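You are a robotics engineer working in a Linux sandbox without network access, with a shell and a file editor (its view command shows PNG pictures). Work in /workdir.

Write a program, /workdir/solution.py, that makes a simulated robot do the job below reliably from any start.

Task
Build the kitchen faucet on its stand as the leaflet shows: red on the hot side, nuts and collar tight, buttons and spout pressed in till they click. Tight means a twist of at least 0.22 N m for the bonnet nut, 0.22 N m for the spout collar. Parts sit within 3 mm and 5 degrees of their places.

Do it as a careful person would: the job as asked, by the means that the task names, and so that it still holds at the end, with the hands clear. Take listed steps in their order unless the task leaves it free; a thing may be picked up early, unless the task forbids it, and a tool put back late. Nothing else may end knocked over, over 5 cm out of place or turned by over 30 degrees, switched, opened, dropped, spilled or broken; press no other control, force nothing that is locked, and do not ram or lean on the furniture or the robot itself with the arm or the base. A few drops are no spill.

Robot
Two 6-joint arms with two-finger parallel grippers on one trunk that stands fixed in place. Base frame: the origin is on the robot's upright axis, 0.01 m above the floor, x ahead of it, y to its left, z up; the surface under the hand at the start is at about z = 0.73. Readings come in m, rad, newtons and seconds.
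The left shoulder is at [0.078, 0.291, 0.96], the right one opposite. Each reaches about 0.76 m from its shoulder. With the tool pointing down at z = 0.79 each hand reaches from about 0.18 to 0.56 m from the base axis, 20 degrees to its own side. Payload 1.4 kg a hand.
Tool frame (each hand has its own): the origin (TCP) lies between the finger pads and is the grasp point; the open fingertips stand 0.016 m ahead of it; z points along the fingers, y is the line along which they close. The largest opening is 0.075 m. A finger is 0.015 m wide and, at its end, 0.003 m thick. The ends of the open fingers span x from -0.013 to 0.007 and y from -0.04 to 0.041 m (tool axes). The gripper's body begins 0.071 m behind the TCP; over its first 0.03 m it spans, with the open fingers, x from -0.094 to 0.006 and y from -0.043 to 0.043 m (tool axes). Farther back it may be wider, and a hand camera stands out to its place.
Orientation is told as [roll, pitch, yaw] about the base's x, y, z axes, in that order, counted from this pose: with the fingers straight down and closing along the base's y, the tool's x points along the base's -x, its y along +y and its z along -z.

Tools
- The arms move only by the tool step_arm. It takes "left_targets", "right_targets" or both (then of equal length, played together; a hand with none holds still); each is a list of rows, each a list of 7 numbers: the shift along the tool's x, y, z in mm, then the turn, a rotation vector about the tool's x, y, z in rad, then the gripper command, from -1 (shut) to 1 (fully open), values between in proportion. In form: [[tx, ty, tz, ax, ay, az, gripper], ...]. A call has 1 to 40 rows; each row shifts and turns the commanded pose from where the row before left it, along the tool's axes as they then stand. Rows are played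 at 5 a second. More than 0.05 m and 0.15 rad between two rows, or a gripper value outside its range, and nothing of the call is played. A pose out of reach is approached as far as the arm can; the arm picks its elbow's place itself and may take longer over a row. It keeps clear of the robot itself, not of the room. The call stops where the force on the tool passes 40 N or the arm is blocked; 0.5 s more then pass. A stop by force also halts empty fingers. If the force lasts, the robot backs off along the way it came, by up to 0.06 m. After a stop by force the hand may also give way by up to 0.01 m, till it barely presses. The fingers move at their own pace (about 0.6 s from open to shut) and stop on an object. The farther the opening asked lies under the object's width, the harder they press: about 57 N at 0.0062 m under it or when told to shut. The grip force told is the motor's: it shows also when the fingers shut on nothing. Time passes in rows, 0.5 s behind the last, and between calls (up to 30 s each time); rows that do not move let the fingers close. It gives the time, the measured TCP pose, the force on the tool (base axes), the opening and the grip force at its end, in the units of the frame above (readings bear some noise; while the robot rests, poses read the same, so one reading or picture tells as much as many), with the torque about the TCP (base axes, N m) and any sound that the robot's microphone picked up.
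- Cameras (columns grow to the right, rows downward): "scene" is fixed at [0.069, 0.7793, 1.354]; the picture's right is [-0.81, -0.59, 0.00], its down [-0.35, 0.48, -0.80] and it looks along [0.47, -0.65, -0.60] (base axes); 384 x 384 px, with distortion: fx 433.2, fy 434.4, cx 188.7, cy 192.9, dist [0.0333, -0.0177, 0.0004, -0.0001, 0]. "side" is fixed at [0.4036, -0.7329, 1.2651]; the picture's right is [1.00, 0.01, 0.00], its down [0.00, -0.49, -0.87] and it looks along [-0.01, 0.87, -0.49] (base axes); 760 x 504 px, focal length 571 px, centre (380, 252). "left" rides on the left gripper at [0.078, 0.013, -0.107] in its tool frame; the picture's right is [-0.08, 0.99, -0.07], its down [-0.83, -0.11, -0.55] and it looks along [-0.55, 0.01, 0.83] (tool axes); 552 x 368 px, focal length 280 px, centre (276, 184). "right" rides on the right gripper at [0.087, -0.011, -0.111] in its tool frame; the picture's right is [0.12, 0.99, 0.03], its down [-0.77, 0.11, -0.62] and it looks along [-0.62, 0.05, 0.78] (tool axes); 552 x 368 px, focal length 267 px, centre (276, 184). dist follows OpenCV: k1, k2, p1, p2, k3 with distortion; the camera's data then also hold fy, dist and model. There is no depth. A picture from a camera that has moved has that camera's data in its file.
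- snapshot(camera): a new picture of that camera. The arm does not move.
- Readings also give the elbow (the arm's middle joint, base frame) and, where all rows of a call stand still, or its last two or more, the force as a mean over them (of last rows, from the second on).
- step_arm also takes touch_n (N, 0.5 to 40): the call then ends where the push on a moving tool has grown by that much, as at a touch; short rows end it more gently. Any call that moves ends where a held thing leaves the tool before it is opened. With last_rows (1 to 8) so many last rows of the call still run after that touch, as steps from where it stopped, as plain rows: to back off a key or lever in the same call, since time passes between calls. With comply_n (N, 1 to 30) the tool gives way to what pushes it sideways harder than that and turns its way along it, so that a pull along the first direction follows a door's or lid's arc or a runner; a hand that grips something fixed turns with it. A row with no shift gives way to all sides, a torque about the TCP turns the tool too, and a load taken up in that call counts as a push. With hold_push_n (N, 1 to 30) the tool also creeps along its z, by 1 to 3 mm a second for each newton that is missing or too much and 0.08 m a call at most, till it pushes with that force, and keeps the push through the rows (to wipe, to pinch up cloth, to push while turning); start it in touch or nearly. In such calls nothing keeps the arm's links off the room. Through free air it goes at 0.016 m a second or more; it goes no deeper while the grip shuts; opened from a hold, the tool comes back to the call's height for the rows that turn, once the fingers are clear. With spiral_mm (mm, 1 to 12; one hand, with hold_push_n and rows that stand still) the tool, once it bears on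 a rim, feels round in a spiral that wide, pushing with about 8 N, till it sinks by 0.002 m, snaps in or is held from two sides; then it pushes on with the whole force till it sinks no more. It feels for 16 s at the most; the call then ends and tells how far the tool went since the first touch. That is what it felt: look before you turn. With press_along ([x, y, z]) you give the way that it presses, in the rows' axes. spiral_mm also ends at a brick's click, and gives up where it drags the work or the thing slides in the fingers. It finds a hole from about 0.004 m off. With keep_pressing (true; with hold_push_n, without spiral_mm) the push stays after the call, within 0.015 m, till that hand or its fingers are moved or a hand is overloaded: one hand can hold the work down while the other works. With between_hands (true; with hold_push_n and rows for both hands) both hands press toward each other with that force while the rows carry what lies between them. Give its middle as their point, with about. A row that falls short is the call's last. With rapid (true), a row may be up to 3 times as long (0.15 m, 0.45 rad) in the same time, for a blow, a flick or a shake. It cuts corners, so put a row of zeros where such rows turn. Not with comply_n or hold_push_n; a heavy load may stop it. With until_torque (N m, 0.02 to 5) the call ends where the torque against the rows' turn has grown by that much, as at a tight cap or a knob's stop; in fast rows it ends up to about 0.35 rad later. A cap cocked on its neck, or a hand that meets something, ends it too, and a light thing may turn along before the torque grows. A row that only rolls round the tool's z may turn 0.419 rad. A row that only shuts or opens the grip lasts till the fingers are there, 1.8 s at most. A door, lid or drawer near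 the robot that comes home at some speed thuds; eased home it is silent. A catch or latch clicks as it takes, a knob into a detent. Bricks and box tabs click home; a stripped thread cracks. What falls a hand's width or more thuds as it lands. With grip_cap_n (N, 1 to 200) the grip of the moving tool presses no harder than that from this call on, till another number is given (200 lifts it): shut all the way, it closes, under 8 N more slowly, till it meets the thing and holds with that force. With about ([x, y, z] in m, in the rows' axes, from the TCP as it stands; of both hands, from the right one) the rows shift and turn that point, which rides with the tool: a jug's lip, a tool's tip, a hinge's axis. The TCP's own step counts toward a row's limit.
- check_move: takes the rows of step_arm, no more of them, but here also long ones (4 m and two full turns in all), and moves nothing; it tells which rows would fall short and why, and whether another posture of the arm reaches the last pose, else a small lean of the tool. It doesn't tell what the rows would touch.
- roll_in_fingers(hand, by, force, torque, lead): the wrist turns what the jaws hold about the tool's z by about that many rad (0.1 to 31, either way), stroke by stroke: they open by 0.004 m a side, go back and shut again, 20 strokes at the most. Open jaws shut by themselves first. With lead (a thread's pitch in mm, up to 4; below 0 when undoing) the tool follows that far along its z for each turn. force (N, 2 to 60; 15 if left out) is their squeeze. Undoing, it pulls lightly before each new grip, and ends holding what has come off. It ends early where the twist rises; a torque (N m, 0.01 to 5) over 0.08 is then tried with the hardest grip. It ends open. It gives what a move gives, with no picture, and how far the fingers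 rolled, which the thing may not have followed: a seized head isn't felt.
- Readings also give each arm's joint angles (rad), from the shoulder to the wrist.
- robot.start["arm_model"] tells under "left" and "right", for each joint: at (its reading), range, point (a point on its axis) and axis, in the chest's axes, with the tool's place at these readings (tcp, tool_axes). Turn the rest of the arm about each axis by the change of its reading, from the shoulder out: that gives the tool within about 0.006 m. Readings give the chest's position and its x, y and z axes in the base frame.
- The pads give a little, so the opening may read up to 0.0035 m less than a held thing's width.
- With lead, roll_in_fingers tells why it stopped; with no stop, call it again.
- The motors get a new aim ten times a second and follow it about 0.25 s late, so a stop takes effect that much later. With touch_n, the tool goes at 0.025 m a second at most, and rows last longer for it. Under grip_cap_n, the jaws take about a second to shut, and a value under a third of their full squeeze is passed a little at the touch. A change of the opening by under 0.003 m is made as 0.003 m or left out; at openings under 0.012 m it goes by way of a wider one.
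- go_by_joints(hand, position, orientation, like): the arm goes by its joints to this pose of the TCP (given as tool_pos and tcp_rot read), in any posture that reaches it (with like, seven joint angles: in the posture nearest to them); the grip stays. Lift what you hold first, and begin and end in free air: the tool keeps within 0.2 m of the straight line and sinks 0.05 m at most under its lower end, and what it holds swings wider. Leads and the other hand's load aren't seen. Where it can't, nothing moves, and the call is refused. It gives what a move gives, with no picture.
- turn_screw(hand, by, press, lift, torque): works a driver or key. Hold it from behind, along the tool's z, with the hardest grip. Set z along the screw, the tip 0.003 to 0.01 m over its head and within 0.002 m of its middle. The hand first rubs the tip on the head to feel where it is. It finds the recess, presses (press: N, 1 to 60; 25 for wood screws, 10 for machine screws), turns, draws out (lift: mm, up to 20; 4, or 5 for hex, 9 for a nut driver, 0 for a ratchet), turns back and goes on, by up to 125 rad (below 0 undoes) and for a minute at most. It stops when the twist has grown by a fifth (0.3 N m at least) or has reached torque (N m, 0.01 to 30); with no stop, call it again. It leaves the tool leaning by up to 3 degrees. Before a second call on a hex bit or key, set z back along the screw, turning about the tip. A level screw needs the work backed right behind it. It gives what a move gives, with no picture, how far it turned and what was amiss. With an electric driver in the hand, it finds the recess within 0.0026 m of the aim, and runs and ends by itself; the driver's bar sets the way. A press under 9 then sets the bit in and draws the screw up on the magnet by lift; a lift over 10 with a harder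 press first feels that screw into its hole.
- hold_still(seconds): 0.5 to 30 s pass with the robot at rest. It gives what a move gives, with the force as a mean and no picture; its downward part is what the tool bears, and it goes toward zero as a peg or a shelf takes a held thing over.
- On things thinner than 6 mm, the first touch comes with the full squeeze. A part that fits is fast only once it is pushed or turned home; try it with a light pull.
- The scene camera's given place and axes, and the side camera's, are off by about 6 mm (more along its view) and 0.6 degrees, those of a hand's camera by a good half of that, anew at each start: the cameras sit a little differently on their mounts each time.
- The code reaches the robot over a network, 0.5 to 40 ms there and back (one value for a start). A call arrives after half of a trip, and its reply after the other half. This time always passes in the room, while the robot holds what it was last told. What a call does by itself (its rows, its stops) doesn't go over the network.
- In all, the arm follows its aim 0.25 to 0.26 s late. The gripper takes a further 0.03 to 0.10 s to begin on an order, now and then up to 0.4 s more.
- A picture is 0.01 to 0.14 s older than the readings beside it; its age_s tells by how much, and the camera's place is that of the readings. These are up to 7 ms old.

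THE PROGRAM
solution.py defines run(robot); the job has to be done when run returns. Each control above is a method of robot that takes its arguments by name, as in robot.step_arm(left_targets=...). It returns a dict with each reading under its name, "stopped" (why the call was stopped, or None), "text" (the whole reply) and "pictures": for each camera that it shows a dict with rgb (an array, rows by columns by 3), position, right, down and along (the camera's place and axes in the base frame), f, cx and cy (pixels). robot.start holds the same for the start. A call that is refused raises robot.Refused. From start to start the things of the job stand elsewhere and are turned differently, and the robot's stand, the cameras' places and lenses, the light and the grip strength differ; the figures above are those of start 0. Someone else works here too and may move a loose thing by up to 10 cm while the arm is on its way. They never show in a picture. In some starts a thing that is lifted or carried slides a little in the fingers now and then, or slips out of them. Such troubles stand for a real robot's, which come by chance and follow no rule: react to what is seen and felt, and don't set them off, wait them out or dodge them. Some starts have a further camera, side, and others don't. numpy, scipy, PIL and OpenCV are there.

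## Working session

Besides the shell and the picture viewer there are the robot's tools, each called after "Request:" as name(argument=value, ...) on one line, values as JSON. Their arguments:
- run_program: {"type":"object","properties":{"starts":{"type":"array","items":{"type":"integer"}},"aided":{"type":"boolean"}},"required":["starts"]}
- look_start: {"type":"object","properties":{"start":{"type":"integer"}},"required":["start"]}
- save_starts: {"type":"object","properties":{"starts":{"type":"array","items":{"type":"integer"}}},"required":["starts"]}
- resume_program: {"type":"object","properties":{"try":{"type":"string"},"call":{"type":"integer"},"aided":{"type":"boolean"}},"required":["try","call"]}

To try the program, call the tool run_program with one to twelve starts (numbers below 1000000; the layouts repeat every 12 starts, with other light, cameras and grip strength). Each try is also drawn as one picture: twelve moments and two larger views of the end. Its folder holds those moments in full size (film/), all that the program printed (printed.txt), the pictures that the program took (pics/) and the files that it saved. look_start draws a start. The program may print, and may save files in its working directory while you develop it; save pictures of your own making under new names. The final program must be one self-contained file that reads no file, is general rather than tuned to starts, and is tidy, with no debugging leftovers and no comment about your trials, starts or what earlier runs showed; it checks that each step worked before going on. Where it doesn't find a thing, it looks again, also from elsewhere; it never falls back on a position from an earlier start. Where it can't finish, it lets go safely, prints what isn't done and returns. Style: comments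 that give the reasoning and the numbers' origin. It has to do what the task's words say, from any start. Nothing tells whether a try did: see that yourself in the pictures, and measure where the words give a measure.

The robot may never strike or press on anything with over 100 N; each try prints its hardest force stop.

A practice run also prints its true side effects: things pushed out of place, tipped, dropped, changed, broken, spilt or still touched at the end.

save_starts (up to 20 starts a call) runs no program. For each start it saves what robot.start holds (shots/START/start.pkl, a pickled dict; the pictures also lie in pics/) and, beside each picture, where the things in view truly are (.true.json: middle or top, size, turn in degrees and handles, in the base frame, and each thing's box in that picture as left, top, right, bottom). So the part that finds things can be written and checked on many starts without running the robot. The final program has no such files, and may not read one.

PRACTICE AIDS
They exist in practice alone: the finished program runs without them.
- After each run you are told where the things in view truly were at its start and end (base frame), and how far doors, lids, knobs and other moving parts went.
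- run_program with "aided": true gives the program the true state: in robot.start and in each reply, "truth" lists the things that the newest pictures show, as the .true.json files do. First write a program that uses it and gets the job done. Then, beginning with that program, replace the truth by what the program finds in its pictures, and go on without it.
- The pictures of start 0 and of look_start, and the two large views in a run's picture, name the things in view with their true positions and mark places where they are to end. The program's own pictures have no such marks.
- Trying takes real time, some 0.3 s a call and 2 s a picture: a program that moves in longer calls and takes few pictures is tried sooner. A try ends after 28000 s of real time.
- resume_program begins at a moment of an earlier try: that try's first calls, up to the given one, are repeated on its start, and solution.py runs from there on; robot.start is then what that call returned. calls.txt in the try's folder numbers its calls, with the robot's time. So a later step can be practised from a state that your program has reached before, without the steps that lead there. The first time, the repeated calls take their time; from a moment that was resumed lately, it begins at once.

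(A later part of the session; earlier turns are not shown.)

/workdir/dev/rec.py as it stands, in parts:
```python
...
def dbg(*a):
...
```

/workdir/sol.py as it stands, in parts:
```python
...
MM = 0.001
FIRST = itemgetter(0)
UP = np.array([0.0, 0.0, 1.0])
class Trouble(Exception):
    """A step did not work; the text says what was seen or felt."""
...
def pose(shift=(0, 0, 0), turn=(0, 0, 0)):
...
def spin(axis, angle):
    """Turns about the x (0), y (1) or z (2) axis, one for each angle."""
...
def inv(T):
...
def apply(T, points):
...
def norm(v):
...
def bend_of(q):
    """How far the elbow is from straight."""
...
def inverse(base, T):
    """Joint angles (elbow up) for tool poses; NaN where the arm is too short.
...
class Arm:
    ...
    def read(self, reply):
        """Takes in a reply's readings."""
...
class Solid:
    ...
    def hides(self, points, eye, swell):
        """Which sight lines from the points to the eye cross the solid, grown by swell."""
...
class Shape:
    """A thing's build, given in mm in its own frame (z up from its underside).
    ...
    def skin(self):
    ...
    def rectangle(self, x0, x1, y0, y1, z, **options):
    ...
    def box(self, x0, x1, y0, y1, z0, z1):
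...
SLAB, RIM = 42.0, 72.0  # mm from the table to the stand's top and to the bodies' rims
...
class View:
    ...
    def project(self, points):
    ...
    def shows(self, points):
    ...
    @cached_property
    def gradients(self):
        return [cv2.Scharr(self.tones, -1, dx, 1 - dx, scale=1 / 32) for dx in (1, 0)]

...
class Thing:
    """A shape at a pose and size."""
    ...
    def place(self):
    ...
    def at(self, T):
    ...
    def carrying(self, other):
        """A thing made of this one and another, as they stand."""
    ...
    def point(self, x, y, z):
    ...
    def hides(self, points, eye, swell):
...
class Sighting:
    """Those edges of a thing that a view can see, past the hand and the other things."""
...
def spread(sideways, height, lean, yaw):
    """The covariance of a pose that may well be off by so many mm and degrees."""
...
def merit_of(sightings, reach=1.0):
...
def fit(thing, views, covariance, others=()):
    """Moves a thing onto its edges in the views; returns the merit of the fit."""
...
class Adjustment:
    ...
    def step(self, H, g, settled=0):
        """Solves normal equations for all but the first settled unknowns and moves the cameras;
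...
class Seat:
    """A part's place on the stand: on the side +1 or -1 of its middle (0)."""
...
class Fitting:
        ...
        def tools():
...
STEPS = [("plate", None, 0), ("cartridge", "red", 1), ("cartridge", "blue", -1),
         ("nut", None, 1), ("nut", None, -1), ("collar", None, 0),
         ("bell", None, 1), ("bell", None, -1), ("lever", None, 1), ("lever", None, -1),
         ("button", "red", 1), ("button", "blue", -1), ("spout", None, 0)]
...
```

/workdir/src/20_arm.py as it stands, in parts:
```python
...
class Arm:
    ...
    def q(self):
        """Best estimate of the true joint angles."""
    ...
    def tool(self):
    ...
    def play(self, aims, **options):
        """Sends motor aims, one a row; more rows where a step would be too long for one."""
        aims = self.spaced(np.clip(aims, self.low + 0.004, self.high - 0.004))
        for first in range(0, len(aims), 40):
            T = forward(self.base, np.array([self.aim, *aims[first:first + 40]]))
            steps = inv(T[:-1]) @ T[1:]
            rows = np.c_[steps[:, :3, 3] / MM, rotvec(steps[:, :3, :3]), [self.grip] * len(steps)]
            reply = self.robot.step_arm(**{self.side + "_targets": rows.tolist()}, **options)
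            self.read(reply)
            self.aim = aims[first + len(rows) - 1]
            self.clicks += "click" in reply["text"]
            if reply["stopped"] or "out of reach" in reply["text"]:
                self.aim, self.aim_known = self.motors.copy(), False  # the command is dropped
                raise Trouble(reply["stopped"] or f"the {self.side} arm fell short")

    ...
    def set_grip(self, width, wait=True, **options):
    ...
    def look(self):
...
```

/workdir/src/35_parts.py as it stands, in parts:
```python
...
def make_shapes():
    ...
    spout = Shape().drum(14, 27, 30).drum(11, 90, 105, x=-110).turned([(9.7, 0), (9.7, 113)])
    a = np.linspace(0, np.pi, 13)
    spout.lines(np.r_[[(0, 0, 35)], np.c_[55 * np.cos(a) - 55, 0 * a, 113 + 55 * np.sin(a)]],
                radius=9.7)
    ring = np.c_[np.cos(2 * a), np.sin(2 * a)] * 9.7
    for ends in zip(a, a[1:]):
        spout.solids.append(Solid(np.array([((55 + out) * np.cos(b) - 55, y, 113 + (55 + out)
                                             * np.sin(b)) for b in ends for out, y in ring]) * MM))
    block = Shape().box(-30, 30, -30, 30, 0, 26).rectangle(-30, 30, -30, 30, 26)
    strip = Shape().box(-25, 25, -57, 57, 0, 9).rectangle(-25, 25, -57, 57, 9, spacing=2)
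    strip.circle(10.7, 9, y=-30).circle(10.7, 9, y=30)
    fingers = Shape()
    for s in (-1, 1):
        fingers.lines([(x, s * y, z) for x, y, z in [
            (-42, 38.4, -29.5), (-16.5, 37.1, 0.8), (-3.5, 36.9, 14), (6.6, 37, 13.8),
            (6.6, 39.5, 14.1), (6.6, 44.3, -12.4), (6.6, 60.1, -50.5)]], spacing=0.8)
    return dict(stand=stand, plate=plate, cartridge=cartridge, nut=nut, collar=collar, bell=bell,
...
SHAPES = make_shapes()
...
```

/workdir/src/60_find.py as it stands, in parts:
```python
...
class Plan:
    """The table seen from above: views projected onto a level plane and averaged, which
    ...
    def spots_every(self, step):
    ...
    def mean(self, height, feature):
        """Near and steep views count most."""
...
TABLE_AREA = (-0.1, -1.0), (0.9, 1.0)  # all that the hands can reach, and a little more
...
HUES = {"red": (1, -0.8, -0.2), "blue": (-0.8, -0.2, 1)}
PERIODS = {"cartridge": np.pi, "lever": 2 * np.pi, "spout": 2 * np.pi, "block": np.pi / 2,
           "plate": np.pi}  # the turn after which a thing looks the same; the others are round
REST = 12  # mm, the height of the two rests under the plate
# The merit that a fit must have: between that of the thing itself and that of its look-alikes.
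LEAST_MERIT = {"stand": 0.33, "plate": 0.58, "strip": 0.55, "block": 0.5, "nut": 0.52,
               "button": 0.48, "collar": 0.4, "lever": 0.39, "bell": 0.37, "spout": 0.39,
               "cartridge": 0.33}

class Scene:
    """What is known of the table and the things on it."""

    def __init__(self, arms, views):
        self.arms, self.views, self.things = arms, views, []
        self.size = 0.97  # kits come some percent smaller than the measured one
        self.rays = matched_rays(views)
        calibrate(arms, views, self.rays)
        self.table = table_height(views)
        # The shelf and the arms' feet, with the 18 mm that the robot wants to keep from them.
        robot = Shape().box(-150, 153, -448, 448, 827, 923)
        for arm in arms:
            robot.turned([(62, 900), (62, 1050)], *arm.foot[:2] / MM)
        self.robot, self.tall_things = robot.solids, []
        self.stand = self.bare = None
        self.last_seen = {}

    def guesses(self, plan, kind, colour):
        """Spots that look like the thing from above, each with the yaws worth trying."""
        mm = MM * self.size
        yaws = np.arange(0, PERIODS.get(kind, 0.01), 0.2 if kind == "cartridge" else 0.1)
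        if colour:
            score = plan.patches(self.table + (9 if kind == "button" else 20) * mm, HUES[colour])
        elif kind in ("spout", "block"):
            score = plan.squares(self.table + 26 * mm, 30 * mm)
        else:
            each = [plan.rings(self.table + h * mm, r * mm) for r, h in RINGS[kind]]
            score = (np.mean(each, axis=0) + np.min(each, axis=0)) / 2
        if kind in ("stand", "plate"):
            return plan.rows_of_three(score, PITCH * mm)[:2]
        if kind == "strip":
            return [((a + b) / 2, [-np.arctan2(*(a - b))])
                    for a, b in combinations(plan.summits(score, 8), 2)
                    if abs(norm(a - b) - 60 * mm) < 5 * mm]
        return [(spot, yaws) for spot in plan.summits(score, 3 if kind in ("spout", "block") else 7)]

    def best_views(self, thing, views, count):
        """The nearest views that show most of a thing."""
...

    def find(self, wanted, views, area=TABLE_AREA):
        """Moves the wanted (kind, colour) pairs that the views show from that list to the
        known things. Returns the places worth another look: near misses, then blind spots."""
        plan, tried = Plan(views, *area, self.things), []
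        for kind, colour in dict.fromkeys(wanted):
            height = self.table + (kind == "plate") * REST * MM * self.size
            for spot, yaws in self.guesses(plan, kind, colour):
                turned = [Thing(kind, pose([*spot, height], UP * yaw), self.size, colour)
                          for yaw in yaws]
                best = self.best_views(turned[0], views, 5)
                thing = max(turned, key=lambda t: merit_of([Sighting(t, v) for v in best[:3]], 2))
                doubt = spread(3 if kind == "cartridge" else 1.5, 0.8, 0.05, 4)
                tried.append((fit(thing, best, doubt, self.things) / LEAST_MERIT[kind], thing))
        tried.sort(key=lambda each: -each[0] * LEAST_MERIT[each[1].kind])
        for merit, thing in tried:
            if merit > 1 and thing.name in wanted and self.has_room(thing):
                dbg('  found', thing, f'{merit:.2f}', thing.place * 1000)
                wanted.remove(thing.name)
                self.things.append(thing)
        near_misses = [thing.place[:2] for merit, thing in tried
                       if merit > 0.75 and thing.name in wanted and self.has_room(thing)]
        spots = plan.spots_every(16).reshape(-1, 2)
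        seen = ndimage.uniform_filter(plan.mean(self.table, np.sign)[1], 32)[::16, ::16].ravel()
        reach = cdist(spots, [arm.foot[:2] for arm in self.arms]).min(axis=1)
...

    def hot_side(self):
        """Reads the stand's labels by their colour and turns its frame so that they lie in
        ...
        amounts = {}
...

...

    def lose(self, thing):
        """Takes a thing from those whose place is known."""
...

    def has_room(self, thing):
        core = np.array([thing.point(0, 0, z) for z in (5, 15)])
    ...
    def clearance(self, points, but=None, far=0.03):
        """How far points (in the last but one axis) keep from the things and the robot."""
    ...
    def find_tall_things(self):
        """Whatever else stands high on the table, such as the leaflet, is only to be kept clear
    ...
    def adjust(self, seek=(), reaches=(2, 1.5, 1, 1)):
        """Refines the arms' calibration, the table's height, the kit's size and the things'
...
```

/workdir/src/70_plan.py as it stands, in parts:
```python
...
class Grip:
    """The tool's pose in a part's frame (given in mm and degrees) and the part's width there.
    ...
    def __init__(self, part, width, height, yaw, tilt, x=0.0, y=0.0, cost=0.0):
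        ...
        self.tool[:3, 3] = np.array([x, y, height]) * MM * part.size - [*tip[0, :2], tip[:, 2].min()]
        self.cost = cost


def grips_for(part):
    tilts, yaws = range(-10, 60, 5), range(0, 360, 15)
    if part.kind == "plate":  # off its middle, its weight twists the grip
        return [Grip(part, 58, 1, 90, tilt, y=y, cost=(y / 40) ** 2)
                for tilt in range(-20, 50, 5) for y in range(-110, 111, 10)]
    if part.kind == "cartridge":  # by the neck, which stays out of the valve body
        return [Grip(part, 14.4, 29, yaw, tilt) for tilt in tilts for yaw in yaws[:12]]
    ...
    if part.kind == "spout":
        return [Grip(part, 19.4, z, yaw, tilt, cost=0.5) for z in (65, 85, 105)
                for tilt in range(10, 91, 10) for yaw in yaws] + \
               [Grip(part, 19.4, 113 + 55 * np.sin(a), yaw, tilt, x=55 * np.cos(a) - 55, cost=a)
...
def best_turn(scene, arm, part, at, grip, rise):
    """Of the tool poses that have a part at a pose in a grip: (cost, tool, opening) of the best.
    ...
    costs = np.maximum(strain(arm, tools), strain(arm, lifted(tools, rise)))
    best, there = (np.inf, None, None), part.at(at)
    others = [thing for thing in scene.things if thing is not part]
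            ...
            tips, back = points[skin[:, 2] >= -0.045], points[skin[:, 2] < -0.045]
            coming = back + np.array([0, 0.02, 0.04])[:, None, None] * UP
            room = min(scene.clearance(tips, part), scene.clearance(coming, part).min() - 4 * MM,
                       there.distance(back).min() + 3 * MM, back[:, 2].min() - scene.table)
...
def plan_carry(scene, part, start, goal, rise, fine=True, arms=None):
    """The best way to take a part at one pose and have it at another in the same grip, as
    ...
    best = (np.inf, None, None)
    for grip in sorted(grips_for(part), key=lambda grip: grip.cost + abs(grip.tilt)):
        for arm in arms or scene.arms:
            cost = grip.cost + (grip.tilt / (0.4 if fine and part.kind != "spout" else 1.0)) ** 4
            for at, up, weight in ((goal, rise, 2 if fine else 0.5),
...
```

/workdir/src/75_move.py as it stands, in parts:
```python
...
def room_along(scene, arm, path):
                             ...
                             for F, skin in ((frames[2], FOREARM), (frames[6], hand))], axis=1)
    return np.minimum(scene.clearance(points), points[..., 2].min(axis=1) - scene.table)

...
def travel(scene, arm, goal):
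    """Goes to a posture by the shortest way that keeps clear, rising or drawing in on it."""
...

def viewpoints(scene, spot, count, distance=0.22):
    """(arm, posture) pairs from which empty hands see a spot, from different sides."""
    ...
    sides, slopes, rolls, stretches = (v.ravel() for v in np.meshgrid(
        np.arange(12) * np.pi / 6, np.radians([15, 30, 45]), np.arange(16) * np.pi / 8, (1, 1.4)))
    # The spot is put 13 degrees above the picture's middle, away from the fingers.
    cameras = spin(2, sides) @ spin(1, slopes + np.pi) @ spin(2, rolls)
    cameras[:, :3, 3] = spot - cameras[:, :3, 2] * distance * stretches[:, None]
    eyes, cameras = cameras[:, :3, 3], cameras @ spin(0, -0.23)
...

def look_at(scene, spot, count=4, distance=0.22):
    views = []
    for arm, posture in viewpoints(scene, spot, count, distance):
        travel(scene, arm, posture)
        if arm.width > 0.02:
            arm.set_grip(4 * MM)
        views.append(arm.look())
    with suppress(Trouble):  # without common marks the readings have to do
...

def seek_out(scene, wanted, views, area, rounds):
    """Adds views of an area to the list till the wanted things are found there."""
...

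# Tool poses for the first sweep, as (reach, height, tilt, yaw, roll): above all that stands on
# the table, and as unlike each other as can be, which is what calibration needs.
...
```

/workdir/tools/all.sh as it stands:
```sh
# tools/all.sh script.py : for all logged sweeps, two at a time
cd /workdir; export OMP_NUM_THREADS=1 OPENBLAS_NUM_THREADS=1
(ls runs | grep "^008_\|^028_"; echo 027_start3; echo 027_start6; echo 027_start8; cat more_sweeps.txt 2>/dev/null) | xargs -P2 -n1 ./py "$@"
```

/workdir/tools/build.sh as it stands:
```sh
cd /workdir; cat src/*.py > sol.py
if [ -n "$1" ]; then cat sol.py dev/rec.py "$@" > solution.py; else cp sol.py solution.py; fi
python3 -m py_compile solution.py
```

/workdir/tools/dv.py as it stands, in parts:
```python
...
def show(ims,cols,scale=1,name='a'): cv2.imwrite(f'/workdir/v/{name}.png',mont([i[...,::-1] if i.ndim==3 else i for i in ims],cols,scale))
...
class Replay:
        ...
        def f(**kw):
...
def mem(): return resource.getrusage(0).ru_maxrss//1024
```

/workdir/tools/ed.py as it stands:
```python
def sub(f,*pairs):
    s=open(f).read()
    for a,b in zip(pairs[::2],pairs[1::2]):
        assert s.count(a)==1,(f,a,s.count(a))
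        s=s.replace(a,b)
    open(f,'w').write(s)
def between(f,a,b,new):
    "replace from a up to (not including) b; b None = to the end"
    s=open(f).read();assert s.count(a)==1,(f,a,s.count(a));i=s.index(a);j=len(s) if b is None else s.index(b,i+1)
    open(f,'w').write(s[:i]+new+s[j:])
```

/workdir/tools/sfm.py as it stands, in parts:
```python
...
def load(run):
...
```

```bash
cd /workdir && cat > /tmp/e.py <<'E'
from ed import *
sub('src/60_find.py','''    def find(self, wanted, views, area=TABLE_AREA):''','''    def find_stand(self):
        """The views still disagree by millimetres, so each judges by itself. The stand's long
        edges then make the calibration good enough for the small things."""
        tried = []
        for (spot, yaws), size in product(self.guesses(Plan(self.views, *TABLE_AREA), "stand"),
                                          (0.94, 0.97, 1.0)):
            stand = Thing("stand", pose([*spot, self.table], UP * yaws[0]), size)
            merits = [fit(copy(stand), [view], spread(3, 3, 0.3, 0.7))
                      for view in self.best_views(stand, self.views, 6)]
            tried.append((np.mean(merits + [0]), stand))
        self.stand = max(tried, key=FIRST)[1]
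        self.things, self.size = [self.stand], self.stand.size
        self.adjust(seek=(5, 3, 2))
        views = self.best_views(self.stand, self.views, 6)
        dbg('  stand', [round(t[0], 2) for t in tried], merit_of([Sighting(self.stand, view) for view in views]))
        if merit_of([Sighting(self.stand, view) for view in views]) < LEAST_MERIT["stand"]:
            raise Trouble("the stand is not to be seen")

    def find(self, wanted, views, area=TABLE_AREA):''','def guesses(self, plan, kind, colour):','def guesses(self, plan, kind, colour=None):',
'''1.5, 0.8, 0.05, 4)''','''1.5, 0.8,
                               1 if kind == "spout" else 0.05, 4)''')
E
PYTHONPATH=tools python3 /tmp/e.py; tools/build.sh
cat > /tmp/a.py <<'E'
from dv import *
cv2.setNumThreads(1)
run=sys.argv[1];S,T=pickle.load(open(f'/tmp/c_{run}.pkl','rb'));out=[]
sol.dbg=lambda*a:out.append(f'{a[2]:.2f}') if a[0]=='  stand' else 0
S.find_stand()
_fit=sol.fit;tried=[]
def f2(th,views,*a):
    m=_fit(th,views,*a);n=[len(Sighting(th,v))+1 for v in views]
    m2=np.average([_fit(th.at(th.pose),[v],spread(.7,.7,.05,.1),a[1]) for v in views],weights=n) if views else 0
    k='spout' if th.kind=='block' else th.kind
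    ok=any(t.name==(k,th.colour) and norm((t.place-th.place)[:2])<.016 for t in T)
    tried.append((rnd,th.name,ok,m,m2,th.place));return m
sol.fit=f2
wanted=[('strip',None),('block',None)]+[s[:2] for s in STEPS]
for rnd in range(3):
    n=len(wanted);S.find(wanted,S.views);out.append([w[0] for w in wanted])
    if len(wanted)==n:break
    S.adjust()
    if not wanted:break
bad=[(str(th),th.place*1000) for th in S.things if th.kind not in('stand','strip','block') and not any(t.name==th.name and norm((t.place-th.place)[:2])<.016 for t in T)]
print(run,f'{T[0].size:.3f} {S.size:.3f}',*out,bad,mem());pickle.dump(tried,open(f'/tmp/m_{run}.pkl','wb'))
for v in S.views:
    for k in('tones','gradients'):vars(v).pop(k,None)
pickle.dump((S,T),open(f'/tmp/d_{run}.pkl','wb'))
E
time tools/all.sh /tmp/a.py; cat > /tmp/b.py <<'E'
from dv import *
R={f[7:-4]:pickle.load(open(f,'rb')) for f in glob.glob('/tmp/m_*.pkl')}
for k in LEAST_MERIT:
    if k=='stand':continue
    for j in(3,4):
        t=sorted(e[j] for r in R for e in R[r] if e[1][0]==k and e[2] and e[0]==0);f=sorted([e[j] for r in R for e in R[r] if e[1][0]==k and not e[2] and e[0]==0])[::-1]
        print(k,LEAST_MERIT[k],len(t),(np.array(t[:4])*100).astype(int),int(np.median(t or [0])*100),'F',(np.array(f[:5] if t else f[18:28])*100).astype(int))
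E
./py /tmp/b.py
```

```text
008_start0 0.998 0.995 0.63 [] [] 617
008_start1 1.002 1.000 0.70 ['lever'] [] [] 622
008_start10 0.956 0.951 0.67 [] [] 629
008_start11 0.967 0.967 0.65 ['cartridge'] ['cartridge'] [] 623
008_start2 0.945 0.939 0.62 ['nut', 'lever'] ['nut'] ['nut'] [] 614
008_start3 1.002 1.001 0.67 ['block'] [] [] 627
008_start4 0.983 0.979 0.65 [] [] 625
008_start5 0.975 0.975 0.68 ['bell'] ['bell'] [] 632
008_start6 0.937 0.934 0.58 [] [] 628
008_start7 0.998 0.995 0.68 [] [] 623
008_start9 0.945 0.941 0.67 [] [('bell', array([ 654. , -110.1,  744.3]))] 621
008_start8 0.964 0.957 0.65 ['block', 'nut', 'button'] ['nut'] ['nut'] [] 598
028_start13 1.002 0.997 0.66 [] [] 622
028_start14 0.945 0.940 0.64 ['lever'] [] [] 627
028_start16 0.983 0.978 0.60 [] [] 631
028_start17 0.975 0.972 0.68 ['bell'] ['bell'] [] 627
028_start19 0.998 0.996 0.67 [] [] 619
028_start20 0.964 0.960 0.54 ['block', 'cartridge', 'nut', 'bell', 'button'] ['nut', 'bell', 'button'] ['nut', 'bell', 'button'] [] 602
028_start22 0.956 0.950 0.68 [] [] 632
028_start23 0.967 0.966 0.67 [] [] 628
027_start3 1.002 0.999 0.67 ['block'] [] [] 633
027_start6 0.937 0.933 0.58 [] [] 626
027_start8 0.964 0.956 0.66 ['block', 'nut', 'button'] ['nut', 'button'] ['nut'] [] 597
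plate 0.58 23 [63 65 65 65] 70 F [58 58 57 55 54]
plate 0.58 23 [65 65 65 66] 71 F [58 57 57 55 54]
strip 0.55 0 [] 0 F [69 69 69 68 60 38 31 26 24]
strip 0.55 0 [] 0 F [69 69 68 67 61 38 30 26 23]
block 0.5 25 [38 41 42 45] 64 F [50 50 49 48 48]
block 0.5 25 [46 46 47 50] 67 F [49 49 48 48 46]
nut 0.52 42 [64 64 66 67] 76 F [46 45 45 44 44]
nut 0.52 42 [63 65 66 66] 76 F [50 47 45 45 44]
button 0.48 47 [12 15 17 25] 75 F [46 44 42 41 41]
button 0.48 47 [11 13 18 24] 72 F [44 43 41 41 40]
collar 0.4 23 [48 49 52 53] 59 F [37 35 35 34 34]
collar 0.4 23 [48 51 53 54] 59 F [40 39 36 36 35]
lever 0.39 44 [38 41 42 44] 55 F [47 45 41 39 38]
lever 0.39 44 [40 44 44 45] 56 F [48 44 40 40 39]
bell 0.37 43 [37 39 43 45] 56 F [32 31 30 29 29]
bell 0.37 43 [39 42 46 47] 57 F [32 31 31 31 31]
spout 0.39 27 [34 35 40 40] 50 F [26 26 24 24 24]
spout 0.39 27 [36 37 40 43] 56 F [26 26 25 24 24]
cartridge 0.33 46 [20 29 36 37] 45 F [50 31 30 30 29]
cartridge 0.33 46 [19 28 36 36] 45 F [47 46 28 28 26]
real	3m44.598s
user	6m59.100s
sys	0m14.670s
```

```bash
cd /workdir && cat > /tmp/e.py <<'E'
from ed import *
f='src/60_find.py'
between(f,'    def find(self, wanted','    def hot_side','''    def find(self, views, area=TABLE_AREA):
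        """Adds the missing things that the views show to the known ones. Returns the places
        worth another look: near misses, then blind spots."""
        plan, tried = Plan(views, *area, self.things), []
        for kind, colour in dict.fromkeys(self.missing):
            height = self.table + (kind == "plate") * REST * MM * self.size
            doubt = spread(3 if kind == "cartridge" else 1.5, 0.8, 1 if kind == "spout" else 0.05, 4)
            for spot, yaws in self.guesses(plan, kind, colour):
                turned = [Thing(kind, pose([*spot, height], UP * yaw), self.size, colour)
                          for yaw in yaws]
                best = self.best_views(turned[0], views, 5)
                thing = max(turned, key=lambda t: merit_of([Sighting(t, v) for v in best[:3]], 2))
                merit = fit(thing, best, doubt, self.things)
                if not colour or has_colour(thing, best):
                    tried.append((merit / LEAST_MERIT[kind], thing))
        tried.sort(key=lambda each: -each[0] * LEAST_MERIT[each[1].kind])
        for merit, thing in tried:
            if merit > 1 and thing.name in self.missing and self.has_room(thing):
                dbg('  found', thing, f'{merit:.2f}', thing.place * 1000)
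                self.add(thing)
        near_misses = [thing.place[:2] for merit, thing in tried
                       if merit > 0.75 and thing.name in self.missing and self.has_room(thing)]
        spots = plan.spots_every(16).reshape(-1, 2)
        seen = ndimage.uniform_filter(plan.mean(self.table, np.sign)[1], 32)[::16, ::16].ravel()
        reach = cdist(spots, [arm.foot[:2] for arm in self.arms]).min(axis=1)
        in_reach = (reach < 0.72) & ((spots[:, 0] > 0.19) | (np.abs(spots[:, 1]) > 0.48))
        order = np.argsort(seen + 2 * norm(spots - self.stand.place[:2]) ** 2)
        return near_misses + list(spots[order][in_reach[order]])

''')
between(f,'    def lose(self','    def has_room','''    def add(self, thing):
        self.missing.remove(thing.name)
        self.things.append(thing)

    def lose(self, thing):
        if thing in self.things:
            self.things.remove(thing)
        self.missing.append(thing.name)
        self.last_seen[thing.name] = thing

    @property
    def headroom(self):
        """The height of the tallest thing whose place is not known."""
        return max([SHAPES[kind].skin[:, 2].max() for kind, _ in self.missing], default=0.0)

''')
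sub(f,'''        self.last_seen = {}
''','''        self.missing = [("strip", None)] + [step[:2] for step in STEPS]
        self.last_seen = {}
''','''        elif kind in ("spout", "block"):
''','''        elif kind == "spout":  # by the block that it stands in
''','3 if kind in ("spout", "block") else 7','3 if kind == "spout" else 7',
'''"spout": 2 * np.pi, "block": np.pi / 2,
           "plate": np.pi}  # the turn after which a thing looks the same; the others are round''','''"spout": 2 * np.pi, "plate": np.pi}''',
'PERIODS = {','# The turn after which a part looks the same; the others are round.\nPERIODS = {',
'''class Scene:''','''def has_colour(thing, views):
    """Whether its body has more of its hue than the wood round it."""
    more = [-1.0]
    for view in views:
        if view.shows(thing.point(0, 0, 9)[None])[0]:
            column, row = view.project(thing.point(0, 0, 9)).round().astype(int)
            hue = view.tones @ np.float32(HUES[thing.colour])
            more.append(hue[row - 2:row + 3, column - 2:column + 3].mean() - np.median(hue))
    dbg('  hue', thing, max(more), thing.place * 1000)
    return max(more) > 0.1


class Scene:''')
between(f,'LEAST_MERIT = {','\n\n\ndef has_colour','''LEAST_MERIT = {"stand": 0.4, "plate": 0.53, "strip": 0.5, "nut": 0.52, "button": 0.45,
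               "collar": 0.41, "lever": 0.39, "bell": 0.36, "spout": 0.32, "cartridge": 0.33}''')
sub('src/35_parts.py','block = Shape().box(-30, 30, -30, 30, 0, 26).rectangle(-30, 30, -30, 30, 26)','block = Shape().turned([(42, 0), (42, 26)])  # a square one at any turn')
sub('src/20_arm.py','self.clicks += "click" in reply["text"]','self.clicks += any(sound in str(reply.get("heard")) for sound in ("snap", "click"))')
f='src/75_move.py'
between(f,'def seek_out','# Tool poses for the first','''def seek_out(scene, views, area, rounds):
    """Adds views of an area to the list till the missing things are found there."""
    visited = [(9, 9)]
    for left in range(rounds, -1, -1):
        spots = scene.find(views, area) if views else [np.mean(area, axis=0)]
        spots = [spot for spot in spots if norm(np.array(visited) - spot).min() > 0.06]
        if not (scene.missing and left and spots):
            return
        dbg('SEARCH', scene.missing, spots[0] * 1000)
        visited.append(spots[0])
        views += look_at(scene, np.r_[spots[0], scene.table + 0.02])


''')
sub(f,'''    return np.minimum(scene.clearance(points), points[..., 2].min(axis=1) - scene.table)''',
'''    floor = scene.table + scene.headroom
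    return np.minimum(scene.clearance(points), points[..., 2].min(axis=1) - floor)''',
'def viewpoints(scene, spot, count, distance=0.22):','def viewpoints(scene, spot, count):',
'(1, 1.4)))','(1, 1.25, 1.6)))','* distance * stretches','* 0.23 * stretches',
'def look_at(scene, spot, count=4, distance=0.22):','def look_at(scene, spot, count=3):',
'''    for arm, posture in viewpoints(scene, spot, count, distance):
        travel(scene, arm, posture)
        if arm.width > 0.02:
            arm.set_grip(4 * MM)
        views.append(arm.look())''','''    for arm, posture in viewpoints(scene, spot, count):
        with suppress(Trouble):
            travel(scene, arm, posture)
            if arm.width > 0.02:
                arm.set_grip(4 * MM)
            views.append(arm.look())''')
f='src/70_plan.py'
sub(f,'''        self.cost = cost
''','''        self.cost = cost
        # The way (tool axes) on which the open hand comes and goes; the spout's arc is overhead.
        self.away = -UP if part.kind == "spout" else self.tool[2, :3]

    def backed(self, tool, distance):
        return tool @ pose(self.away * distance)
''','''def grips_for(part):''','''def grips_for(part, fine):''',
'''        return [Grip(part, 58, 1, 90, tilt, y=y, cost=(y / 40) ** 2)
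                for tilt in range(-20, 50, 5) for y in range(-110, 111, 10)]
''','''        across = [Grip(part, 58, 1, 90, tilt, y=y, cost=(y / 40) ** 2)
                  for tilt in range(-20, 50, 5) for y in range(-110, 111, 10)]
        # With one finger in an end hole the hand can tilt outward, and reaches much farther.
        return across + [Grip(part, 16, 0, yaw, tilt, y=121, cost=6) for tilt in tilts
                         for yaw in (0, 180) if not fine]
''','''for z in (65, 85, 105)
                for tilt in range(10, 91, 10) for yaw in yaws]''','''for z in (50, 65, 85, 105)
                for tilt in range(20, 66, 5) for yaw in yaws]''',
'''    best, there = (np.inf''','''    foot = (inv(grip.tool @ arm.mount) @ [0, 0, -0.015, 1])[1:3]  # must be in the picture
    costs += (max(abs(foot[0] / foot[1]) - 0.45, 0) / 0.1) ** 2
    best, there = (np.inf''',
'''[:, None, None] * UP
''','''[:, None, None] * (tools[k, :3, :3] @ grip.away)
''','grips_for(part), key','grips_for(part, fine), key','(0.4 if fine and part.kind != "spout" else 1.0)','(0.4 if fine else 1.0)')
E
PYTHONPATH=tools python3 /tmp/e.py; tools/build.sh
cat > /tmp/a.py <<'E'
from dv import *
import time
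run=f'008_start{sys.argv[1]}';S,T=pickle.load(open(f'/tmp/d_{run}.pkl','rb'));out=[]
sol.dbg=lambda*a:0
S.missing=[];S.find_tall_things();hot=S.hot_side()
sp=[t for t in S.things if t.kind=='spout'][0]
for k,c,y in STEPS[:-1]:
    seat=Seat(S,k,c,y*hot);S.stand.shape=S.stand.carrying(Thing(k,seat.pose,S.size)).shape
S.things=[t for t in S.things if t.kind in('stand','block','spout','strip')]
seat=Seat(S,'spout',None,0);t0=time.time();o=f'{run[9:]} hot {hot}'
def tell(c,arm,g,a,b,r):
    if not arm:return ' none'
    x=[best_turn(S,arm,sp,at,g,u) for at,u in((a,.045),(b,r))]
    return f' | {c:.1f} {arm.side[0]} t{np.degrees(g.tilt):.0f} z{g.tool[2,3]*1000:.0f} yaw{np.degrees(np.arctan2(-g.tool[0,1],g.tool[1,1])):.0f} '+' '.join(f'({e[0]:.1f} b{bend_of(q):.2f} {q[4]:.1f})' for e in x for q in [inverse(arm.base,e[1])])
o+=tell(*plan_carry(S,sp,sp.pose,seat.pose,seat.rise,False),sp.pose,seat.pose,seat.rise)
o+=tell(*plan_carry(S,sp,seat.pose,seat.pose,.01),seat.pose,seat.pose,.01)
print(o,round(time.time()-t0))
E
tools/both.sh /tmp/a.py
```

```text
0 hot -1 none | 0.4 l t15 z123 yaw-0 (0.0 b1.00 0.1) (0.0 b1.00 0.1) 10
6 hot -1 | 4.8 r t60 z50 yaw105 (0.7 b1.96 0.1) (4.7 b0.56 0.9) | 0.2 l t10 z116 yaw-0 (0.0 b0.96 0.0) (0.0 b0.96 0.0) 10
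```

```bash
cd /workdir && cat tools/both.sh; cat > tools/lay.sh <<'E'
cd /workdir; export OMP_NUM_THREADS=1 OPENBLAS_NUM_THREADS=1; s=$1; shift
echo ${@:-$(seq 0 11)} | xargs -P2 -n1 ./py $s
E
chmod +x tools/lay.sh; sed -i 's/^sol.dbg=lambda\*a:0/sol.dbg=lambda*a:print(a) if sys.argv[1]=="0" else 0/' /tmp/a.py; tools/lay.sh /tmp/a.py
```

```text
cd /workdir; ./py $1 0 1 2 3 4 5 > /tmp/o1 2>&1 & ./py $1 6 7 8 9 10 11 >/tmp/o2 2>&1; wait; cat /tmp/o1 /tmp/o2
('labels', {(-1, -1): array([7., 6.]), (-1, 1): array([9., 9.]), (1, -1): array([1., 1.]), (1, 1): array([1., 1.])})
0 hot -1 none | 0.4 l t15 z123 yaw-0 (0.0 b1.00 0.1) (0.0 b1.00 0.1) 10
1 hot 1 | 7.4 r t65 z52 yaw105 (2.3 b1.89 0.3) (6.0 b0.96 1.1) | 2.0 l t20 z110 yaw-0 (0.5 b0.90 0.1) (0.2 b0.90 0.1) 12
2 hot 1 | 8.1 r t65 z49 yaw105 (3.1 b1.81 0.2) (5.6 b0.60 1.0) | 0.5 l t5 z116 yaw-0 (0.1 b1.06 0.0) (0.1 b1.06 0.0) 10
3 hot 1 | 176.7 l t65 z151 yaw-0 (118.4 b0.52 -0.8) (112.0 b2.47 0.3) | 0.1 l t5 z123 yaw-0 (0.0 b1.36 0.0) (0.0 b1.36 0.0) 8
5 hot 1 none | 0.2 l t5 z120 yaw-0 (0.1 b1.05 0.0) (0.0 b1.05 0.0) 10
4 hot -1 | 5.9 r t60 z66 yaw105 (2.6 b1.93 0.3) (3.2 b0.93 0.9) | 8.7 l t20 z107 yaw-0 (2.5 b0.97 0.1) (2.5 b0.97 0.1) 13
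6 hot -1 | 4.8 r t60 z50 yaw105 (0.7 b1.96 0.1) (4.7 b0.56 0.9) | 0.2 l t10 z116 yaw-0 (0.0 b0.96 0.0) (0.0 b0.96 0.0) 9
7 hot -1 none | 1.0 l t15 z123 yaw-0 (0.4 b0.90 0.0) (0.1 b0.90 0.0) 8
8 hot 1 | 65.8 l t55 z132 yaw-0 (44.4 b0.61 -0.7) (40.3 b2.41 0.2) | 0.1 l t0 z118 yaw-0 (0.0 b1.46 0.0) (0.0 b1.46 0.0) 7
9 hot -1 none | 0.2 l t5 z116 yaw-0 (0.0 b1.14 0.0) (0.0 b1.14 0.0) 9
10 hot 1 | 2.4 r t60 z65 yaw105 (0.4 b2.17 0.2) (0.8 b1.10 0.9) | 0.9 l t20 z117 yaw-0 (0.1 b0.95 0.1) (0.1 b0.95 0.1) 10
11 hot 1 none | 0.2 l t5 z119 yaw-0 (0.1 b1.00 0.0) (0.0 b1.00 0.0) 8
```

```bash
cd /workdir; cp /tmp/a.py /tmp/sp.py; cat > /tmp/b.py <<'E'
from dv import *
ims=[]
for n in (0,4,6,7,9,1):
    S,T=pickle.load(open(f'/tmp/d_008_start{n}.pkl','rb'));V=S.best_views(S.stand,S.views,10)
    x,y=np.meshgrid(np.arange(-65,65,.8),np.arange(-160,160,.8),indexing='ij');P=apply(S.stand.pose,np.stack([-x,-y,SLAB+0*x],-1)*MM*S.size);a=[]
    for v in V:
        p=v.project(P).astype(np.float32);im=cv2.remap(v.rgb,p,None,1).astype(np.float32);im[cv2.remap(v.free,p,None,0)==0]=np.nan;a.append(im)
    ims.append(np.nan_to_num(np.nanmedian(a,0)).astype(np.uint8))
show(ims,3)
E
./py /tmp/b.py
```

```text
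(no output)
```

View /workdir/v/a.png

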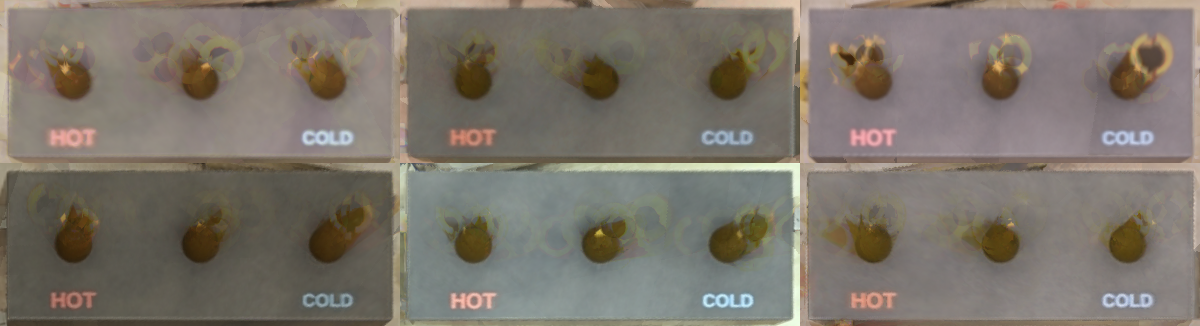

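```bash
cd /workdir && cat > /tmp/e.py <<'E'
from ed import *
f='src/60_find.py'
between(f,'        amounts = {}\n','    def find_bare_spots','''        inks = {}  # by how much the letters' red, green and blue are brighter than the stand
        for x, y in product((-1, 1), repeat=2):
            points, found = apply(self.stand.pose, patch * [x, y, 1]), []
            for view in self.best_views(self.stand, self.views, 10):
                shown = view.shows(points) & ~np.any(
                    [thing.hides(points + UP * MM, view.eye, 0) for thing in self.things], axis=0)
                if shown.mean() > 0.9:
                    column, row = view.project(points[shown]).round().astype(int).T
                    tones = view.tones[row, column]
                    letters = tones.sum(axis=1) >= np.percentile(tones.sum(axis=1), 80)
                    found.append(tones[letters].mean(axis=0) - tones[~letters].mean(axis=0))
            inks[x, y] = np.median(found or [np.zeros(3)], axis=0)
        front = max((-1, 1), key=lambda x: (inks[x, -1] + inks[x, 1]).sum())
        hot = max((1, -1), key=lambda y: inks[front, y] @ [1, 0, -1])
        dbg('labels', front, hot, [(v * 100).round() for v in inks.values()])
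        self.stand.pose = self.stand.pose @ spin(2, np.pi * (front > 0))
        return -front * hot

''')
E
PYTHONPATH=tools python3 /tmp/e.py; tools/build.sh
cat > /tmp/b.py <<'E'
from dv import *
S,T=pickle.load(open(f'/tmp/d_{sys.argv[1]}.pkl','rb'))
sol.dbg=lambda *a:print(a[1],a[2],int((a[3][0]+a[3][1]).sum()),int((a[3][2]+a[3][3]).sum()),int(a[3][0]@[1,0,-1]),int(a[3][1]@[1,0,-1]),end=' | ')
S.hot_side()
E
tools/all.sh /tmp/b.py; echo
python3 - <<'E'
s=open('/tmp/sp.py').read()
s=s.replace('print(a) if sys.argv[1]=="0" else 0','0')
s=s[:s.index('o+=tell')]+'''
for y in (-90,-60,-30):
    G=seat.pose@spin(2,np.radians(y));o+=tell(*plan_carry(S,sp,sp.pose,G,seat.rise,False),sp.pose,G,seat.rise)
print(o,round(time.time()-t0))
'''
open('/tmp/sp.py','w').write(s)
E
tools/lay.sh /tmp/sp.py 0 1 3 7 8 11
```

```text
-1 1 107 16 -9 8 | -1 1 117 18 -10 15 | -1 1 139 16 -8 16 | -1 1 132 14 -9 15 | -1 1 133 15 -7 13 | -1 1 126 16 -9 16 | -1 1 121 26 -11 15 | -1 1 142 17 -10 11 | -1 1 121 20 -10 11 | -1 1 146 25 -9 12 | -1 1 107 18 -6 11 | -1 1 131 16 -6 16 | -1 1 140 18 -7 15 | -1 1 121 16 -9 10 | -1 1 113 24 -9 12 | -1 1 148 16 -10 13 | -1 1 144 16 -9 15 | -1 1 96 17 -10 10 | -1 1 140 15 -7 15 | -1 1 153 20 -11 17 | -1 1 127 14 -10 17 | -1 1 121 20 -10 11 | -1 1 108 17 -7 11 | 
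0 hot 1 | 2.3 r t60 z53 yaw120 (0.5 b1.26 0.6) (0.3 b1.33 -0.2) | 2.4 r t60 z53 yaw120 (0.5 b1.26 0.6) (0.4 b1.26 0.4) | 3.9 r t65 z52 yaw90 (1.5 b1.52 0.1) (0.6 b1.35 0.4) 24
1 hot 1 | 3.5 r t50 z53 yaw165 (1.9 b0.75 0.9) (1.0 b1.24 0.5) | 4.3 r t50 z53 yaw165 (1.9 b0.75 0.9) (2.7 b0.69 0.8) | 5.3 r t60 z53 yaw135 (2.1 b1.55 0.8) (2.8 b0.87 1.0) 24
7 hot 1 | 1.7 r t55 z53 yaw150 (0.4 b1.35 0.8) (0.0 b0.86 0.1) | 1.8 r t60 z53 yaw120 (0.1 b1.74 0.4) (0.0 b1.00 0.2) | 2.3 r t65 z52 yaw90 (0.1 b1.83 -0.2) (0.1 b1.12 0.2) 19
3 hot 1 | 3.3 r t60 z53 yaw135 (1.1 b1.45 0.6) (1.0 b0.78 -0.1) | 3.2 r t60 z53 yaw120 (0.9 b1.58 0.4) (1.1 b0.76 0.2) | 4.1 r t65 z52 yaw90 (1.3 b1.67 -0.2) (1.3 b0.90 0.2) 21
8 hot 1 | 27.1 l t65 z84 yaw90 (15.4 b0.85 0.9) (19.1 b2.72 0.2) | 4.1 l t65 z50 yaw90 (1.3 b0.86 0.9) (1.3 b2.55 0.9) | 4.3 l t65 z50 yaw90 (1.3 b0.86 0.9) (1.8 b1.97 1.1) 19
11 hot 1 | 2.0 r t60 z51 yaw135 (0.2 b1.44 0.6) (0.2 b0.77 -0.1) | 1.9 r t60 z51 yaw120 (0.1 b1.57 0.4) (0.3 b0.75 0.2) | 4.5 r t65 z65 yaw90 (1.5 b1.67 -0.2) (1.5 b0.88 0.2) 20
```

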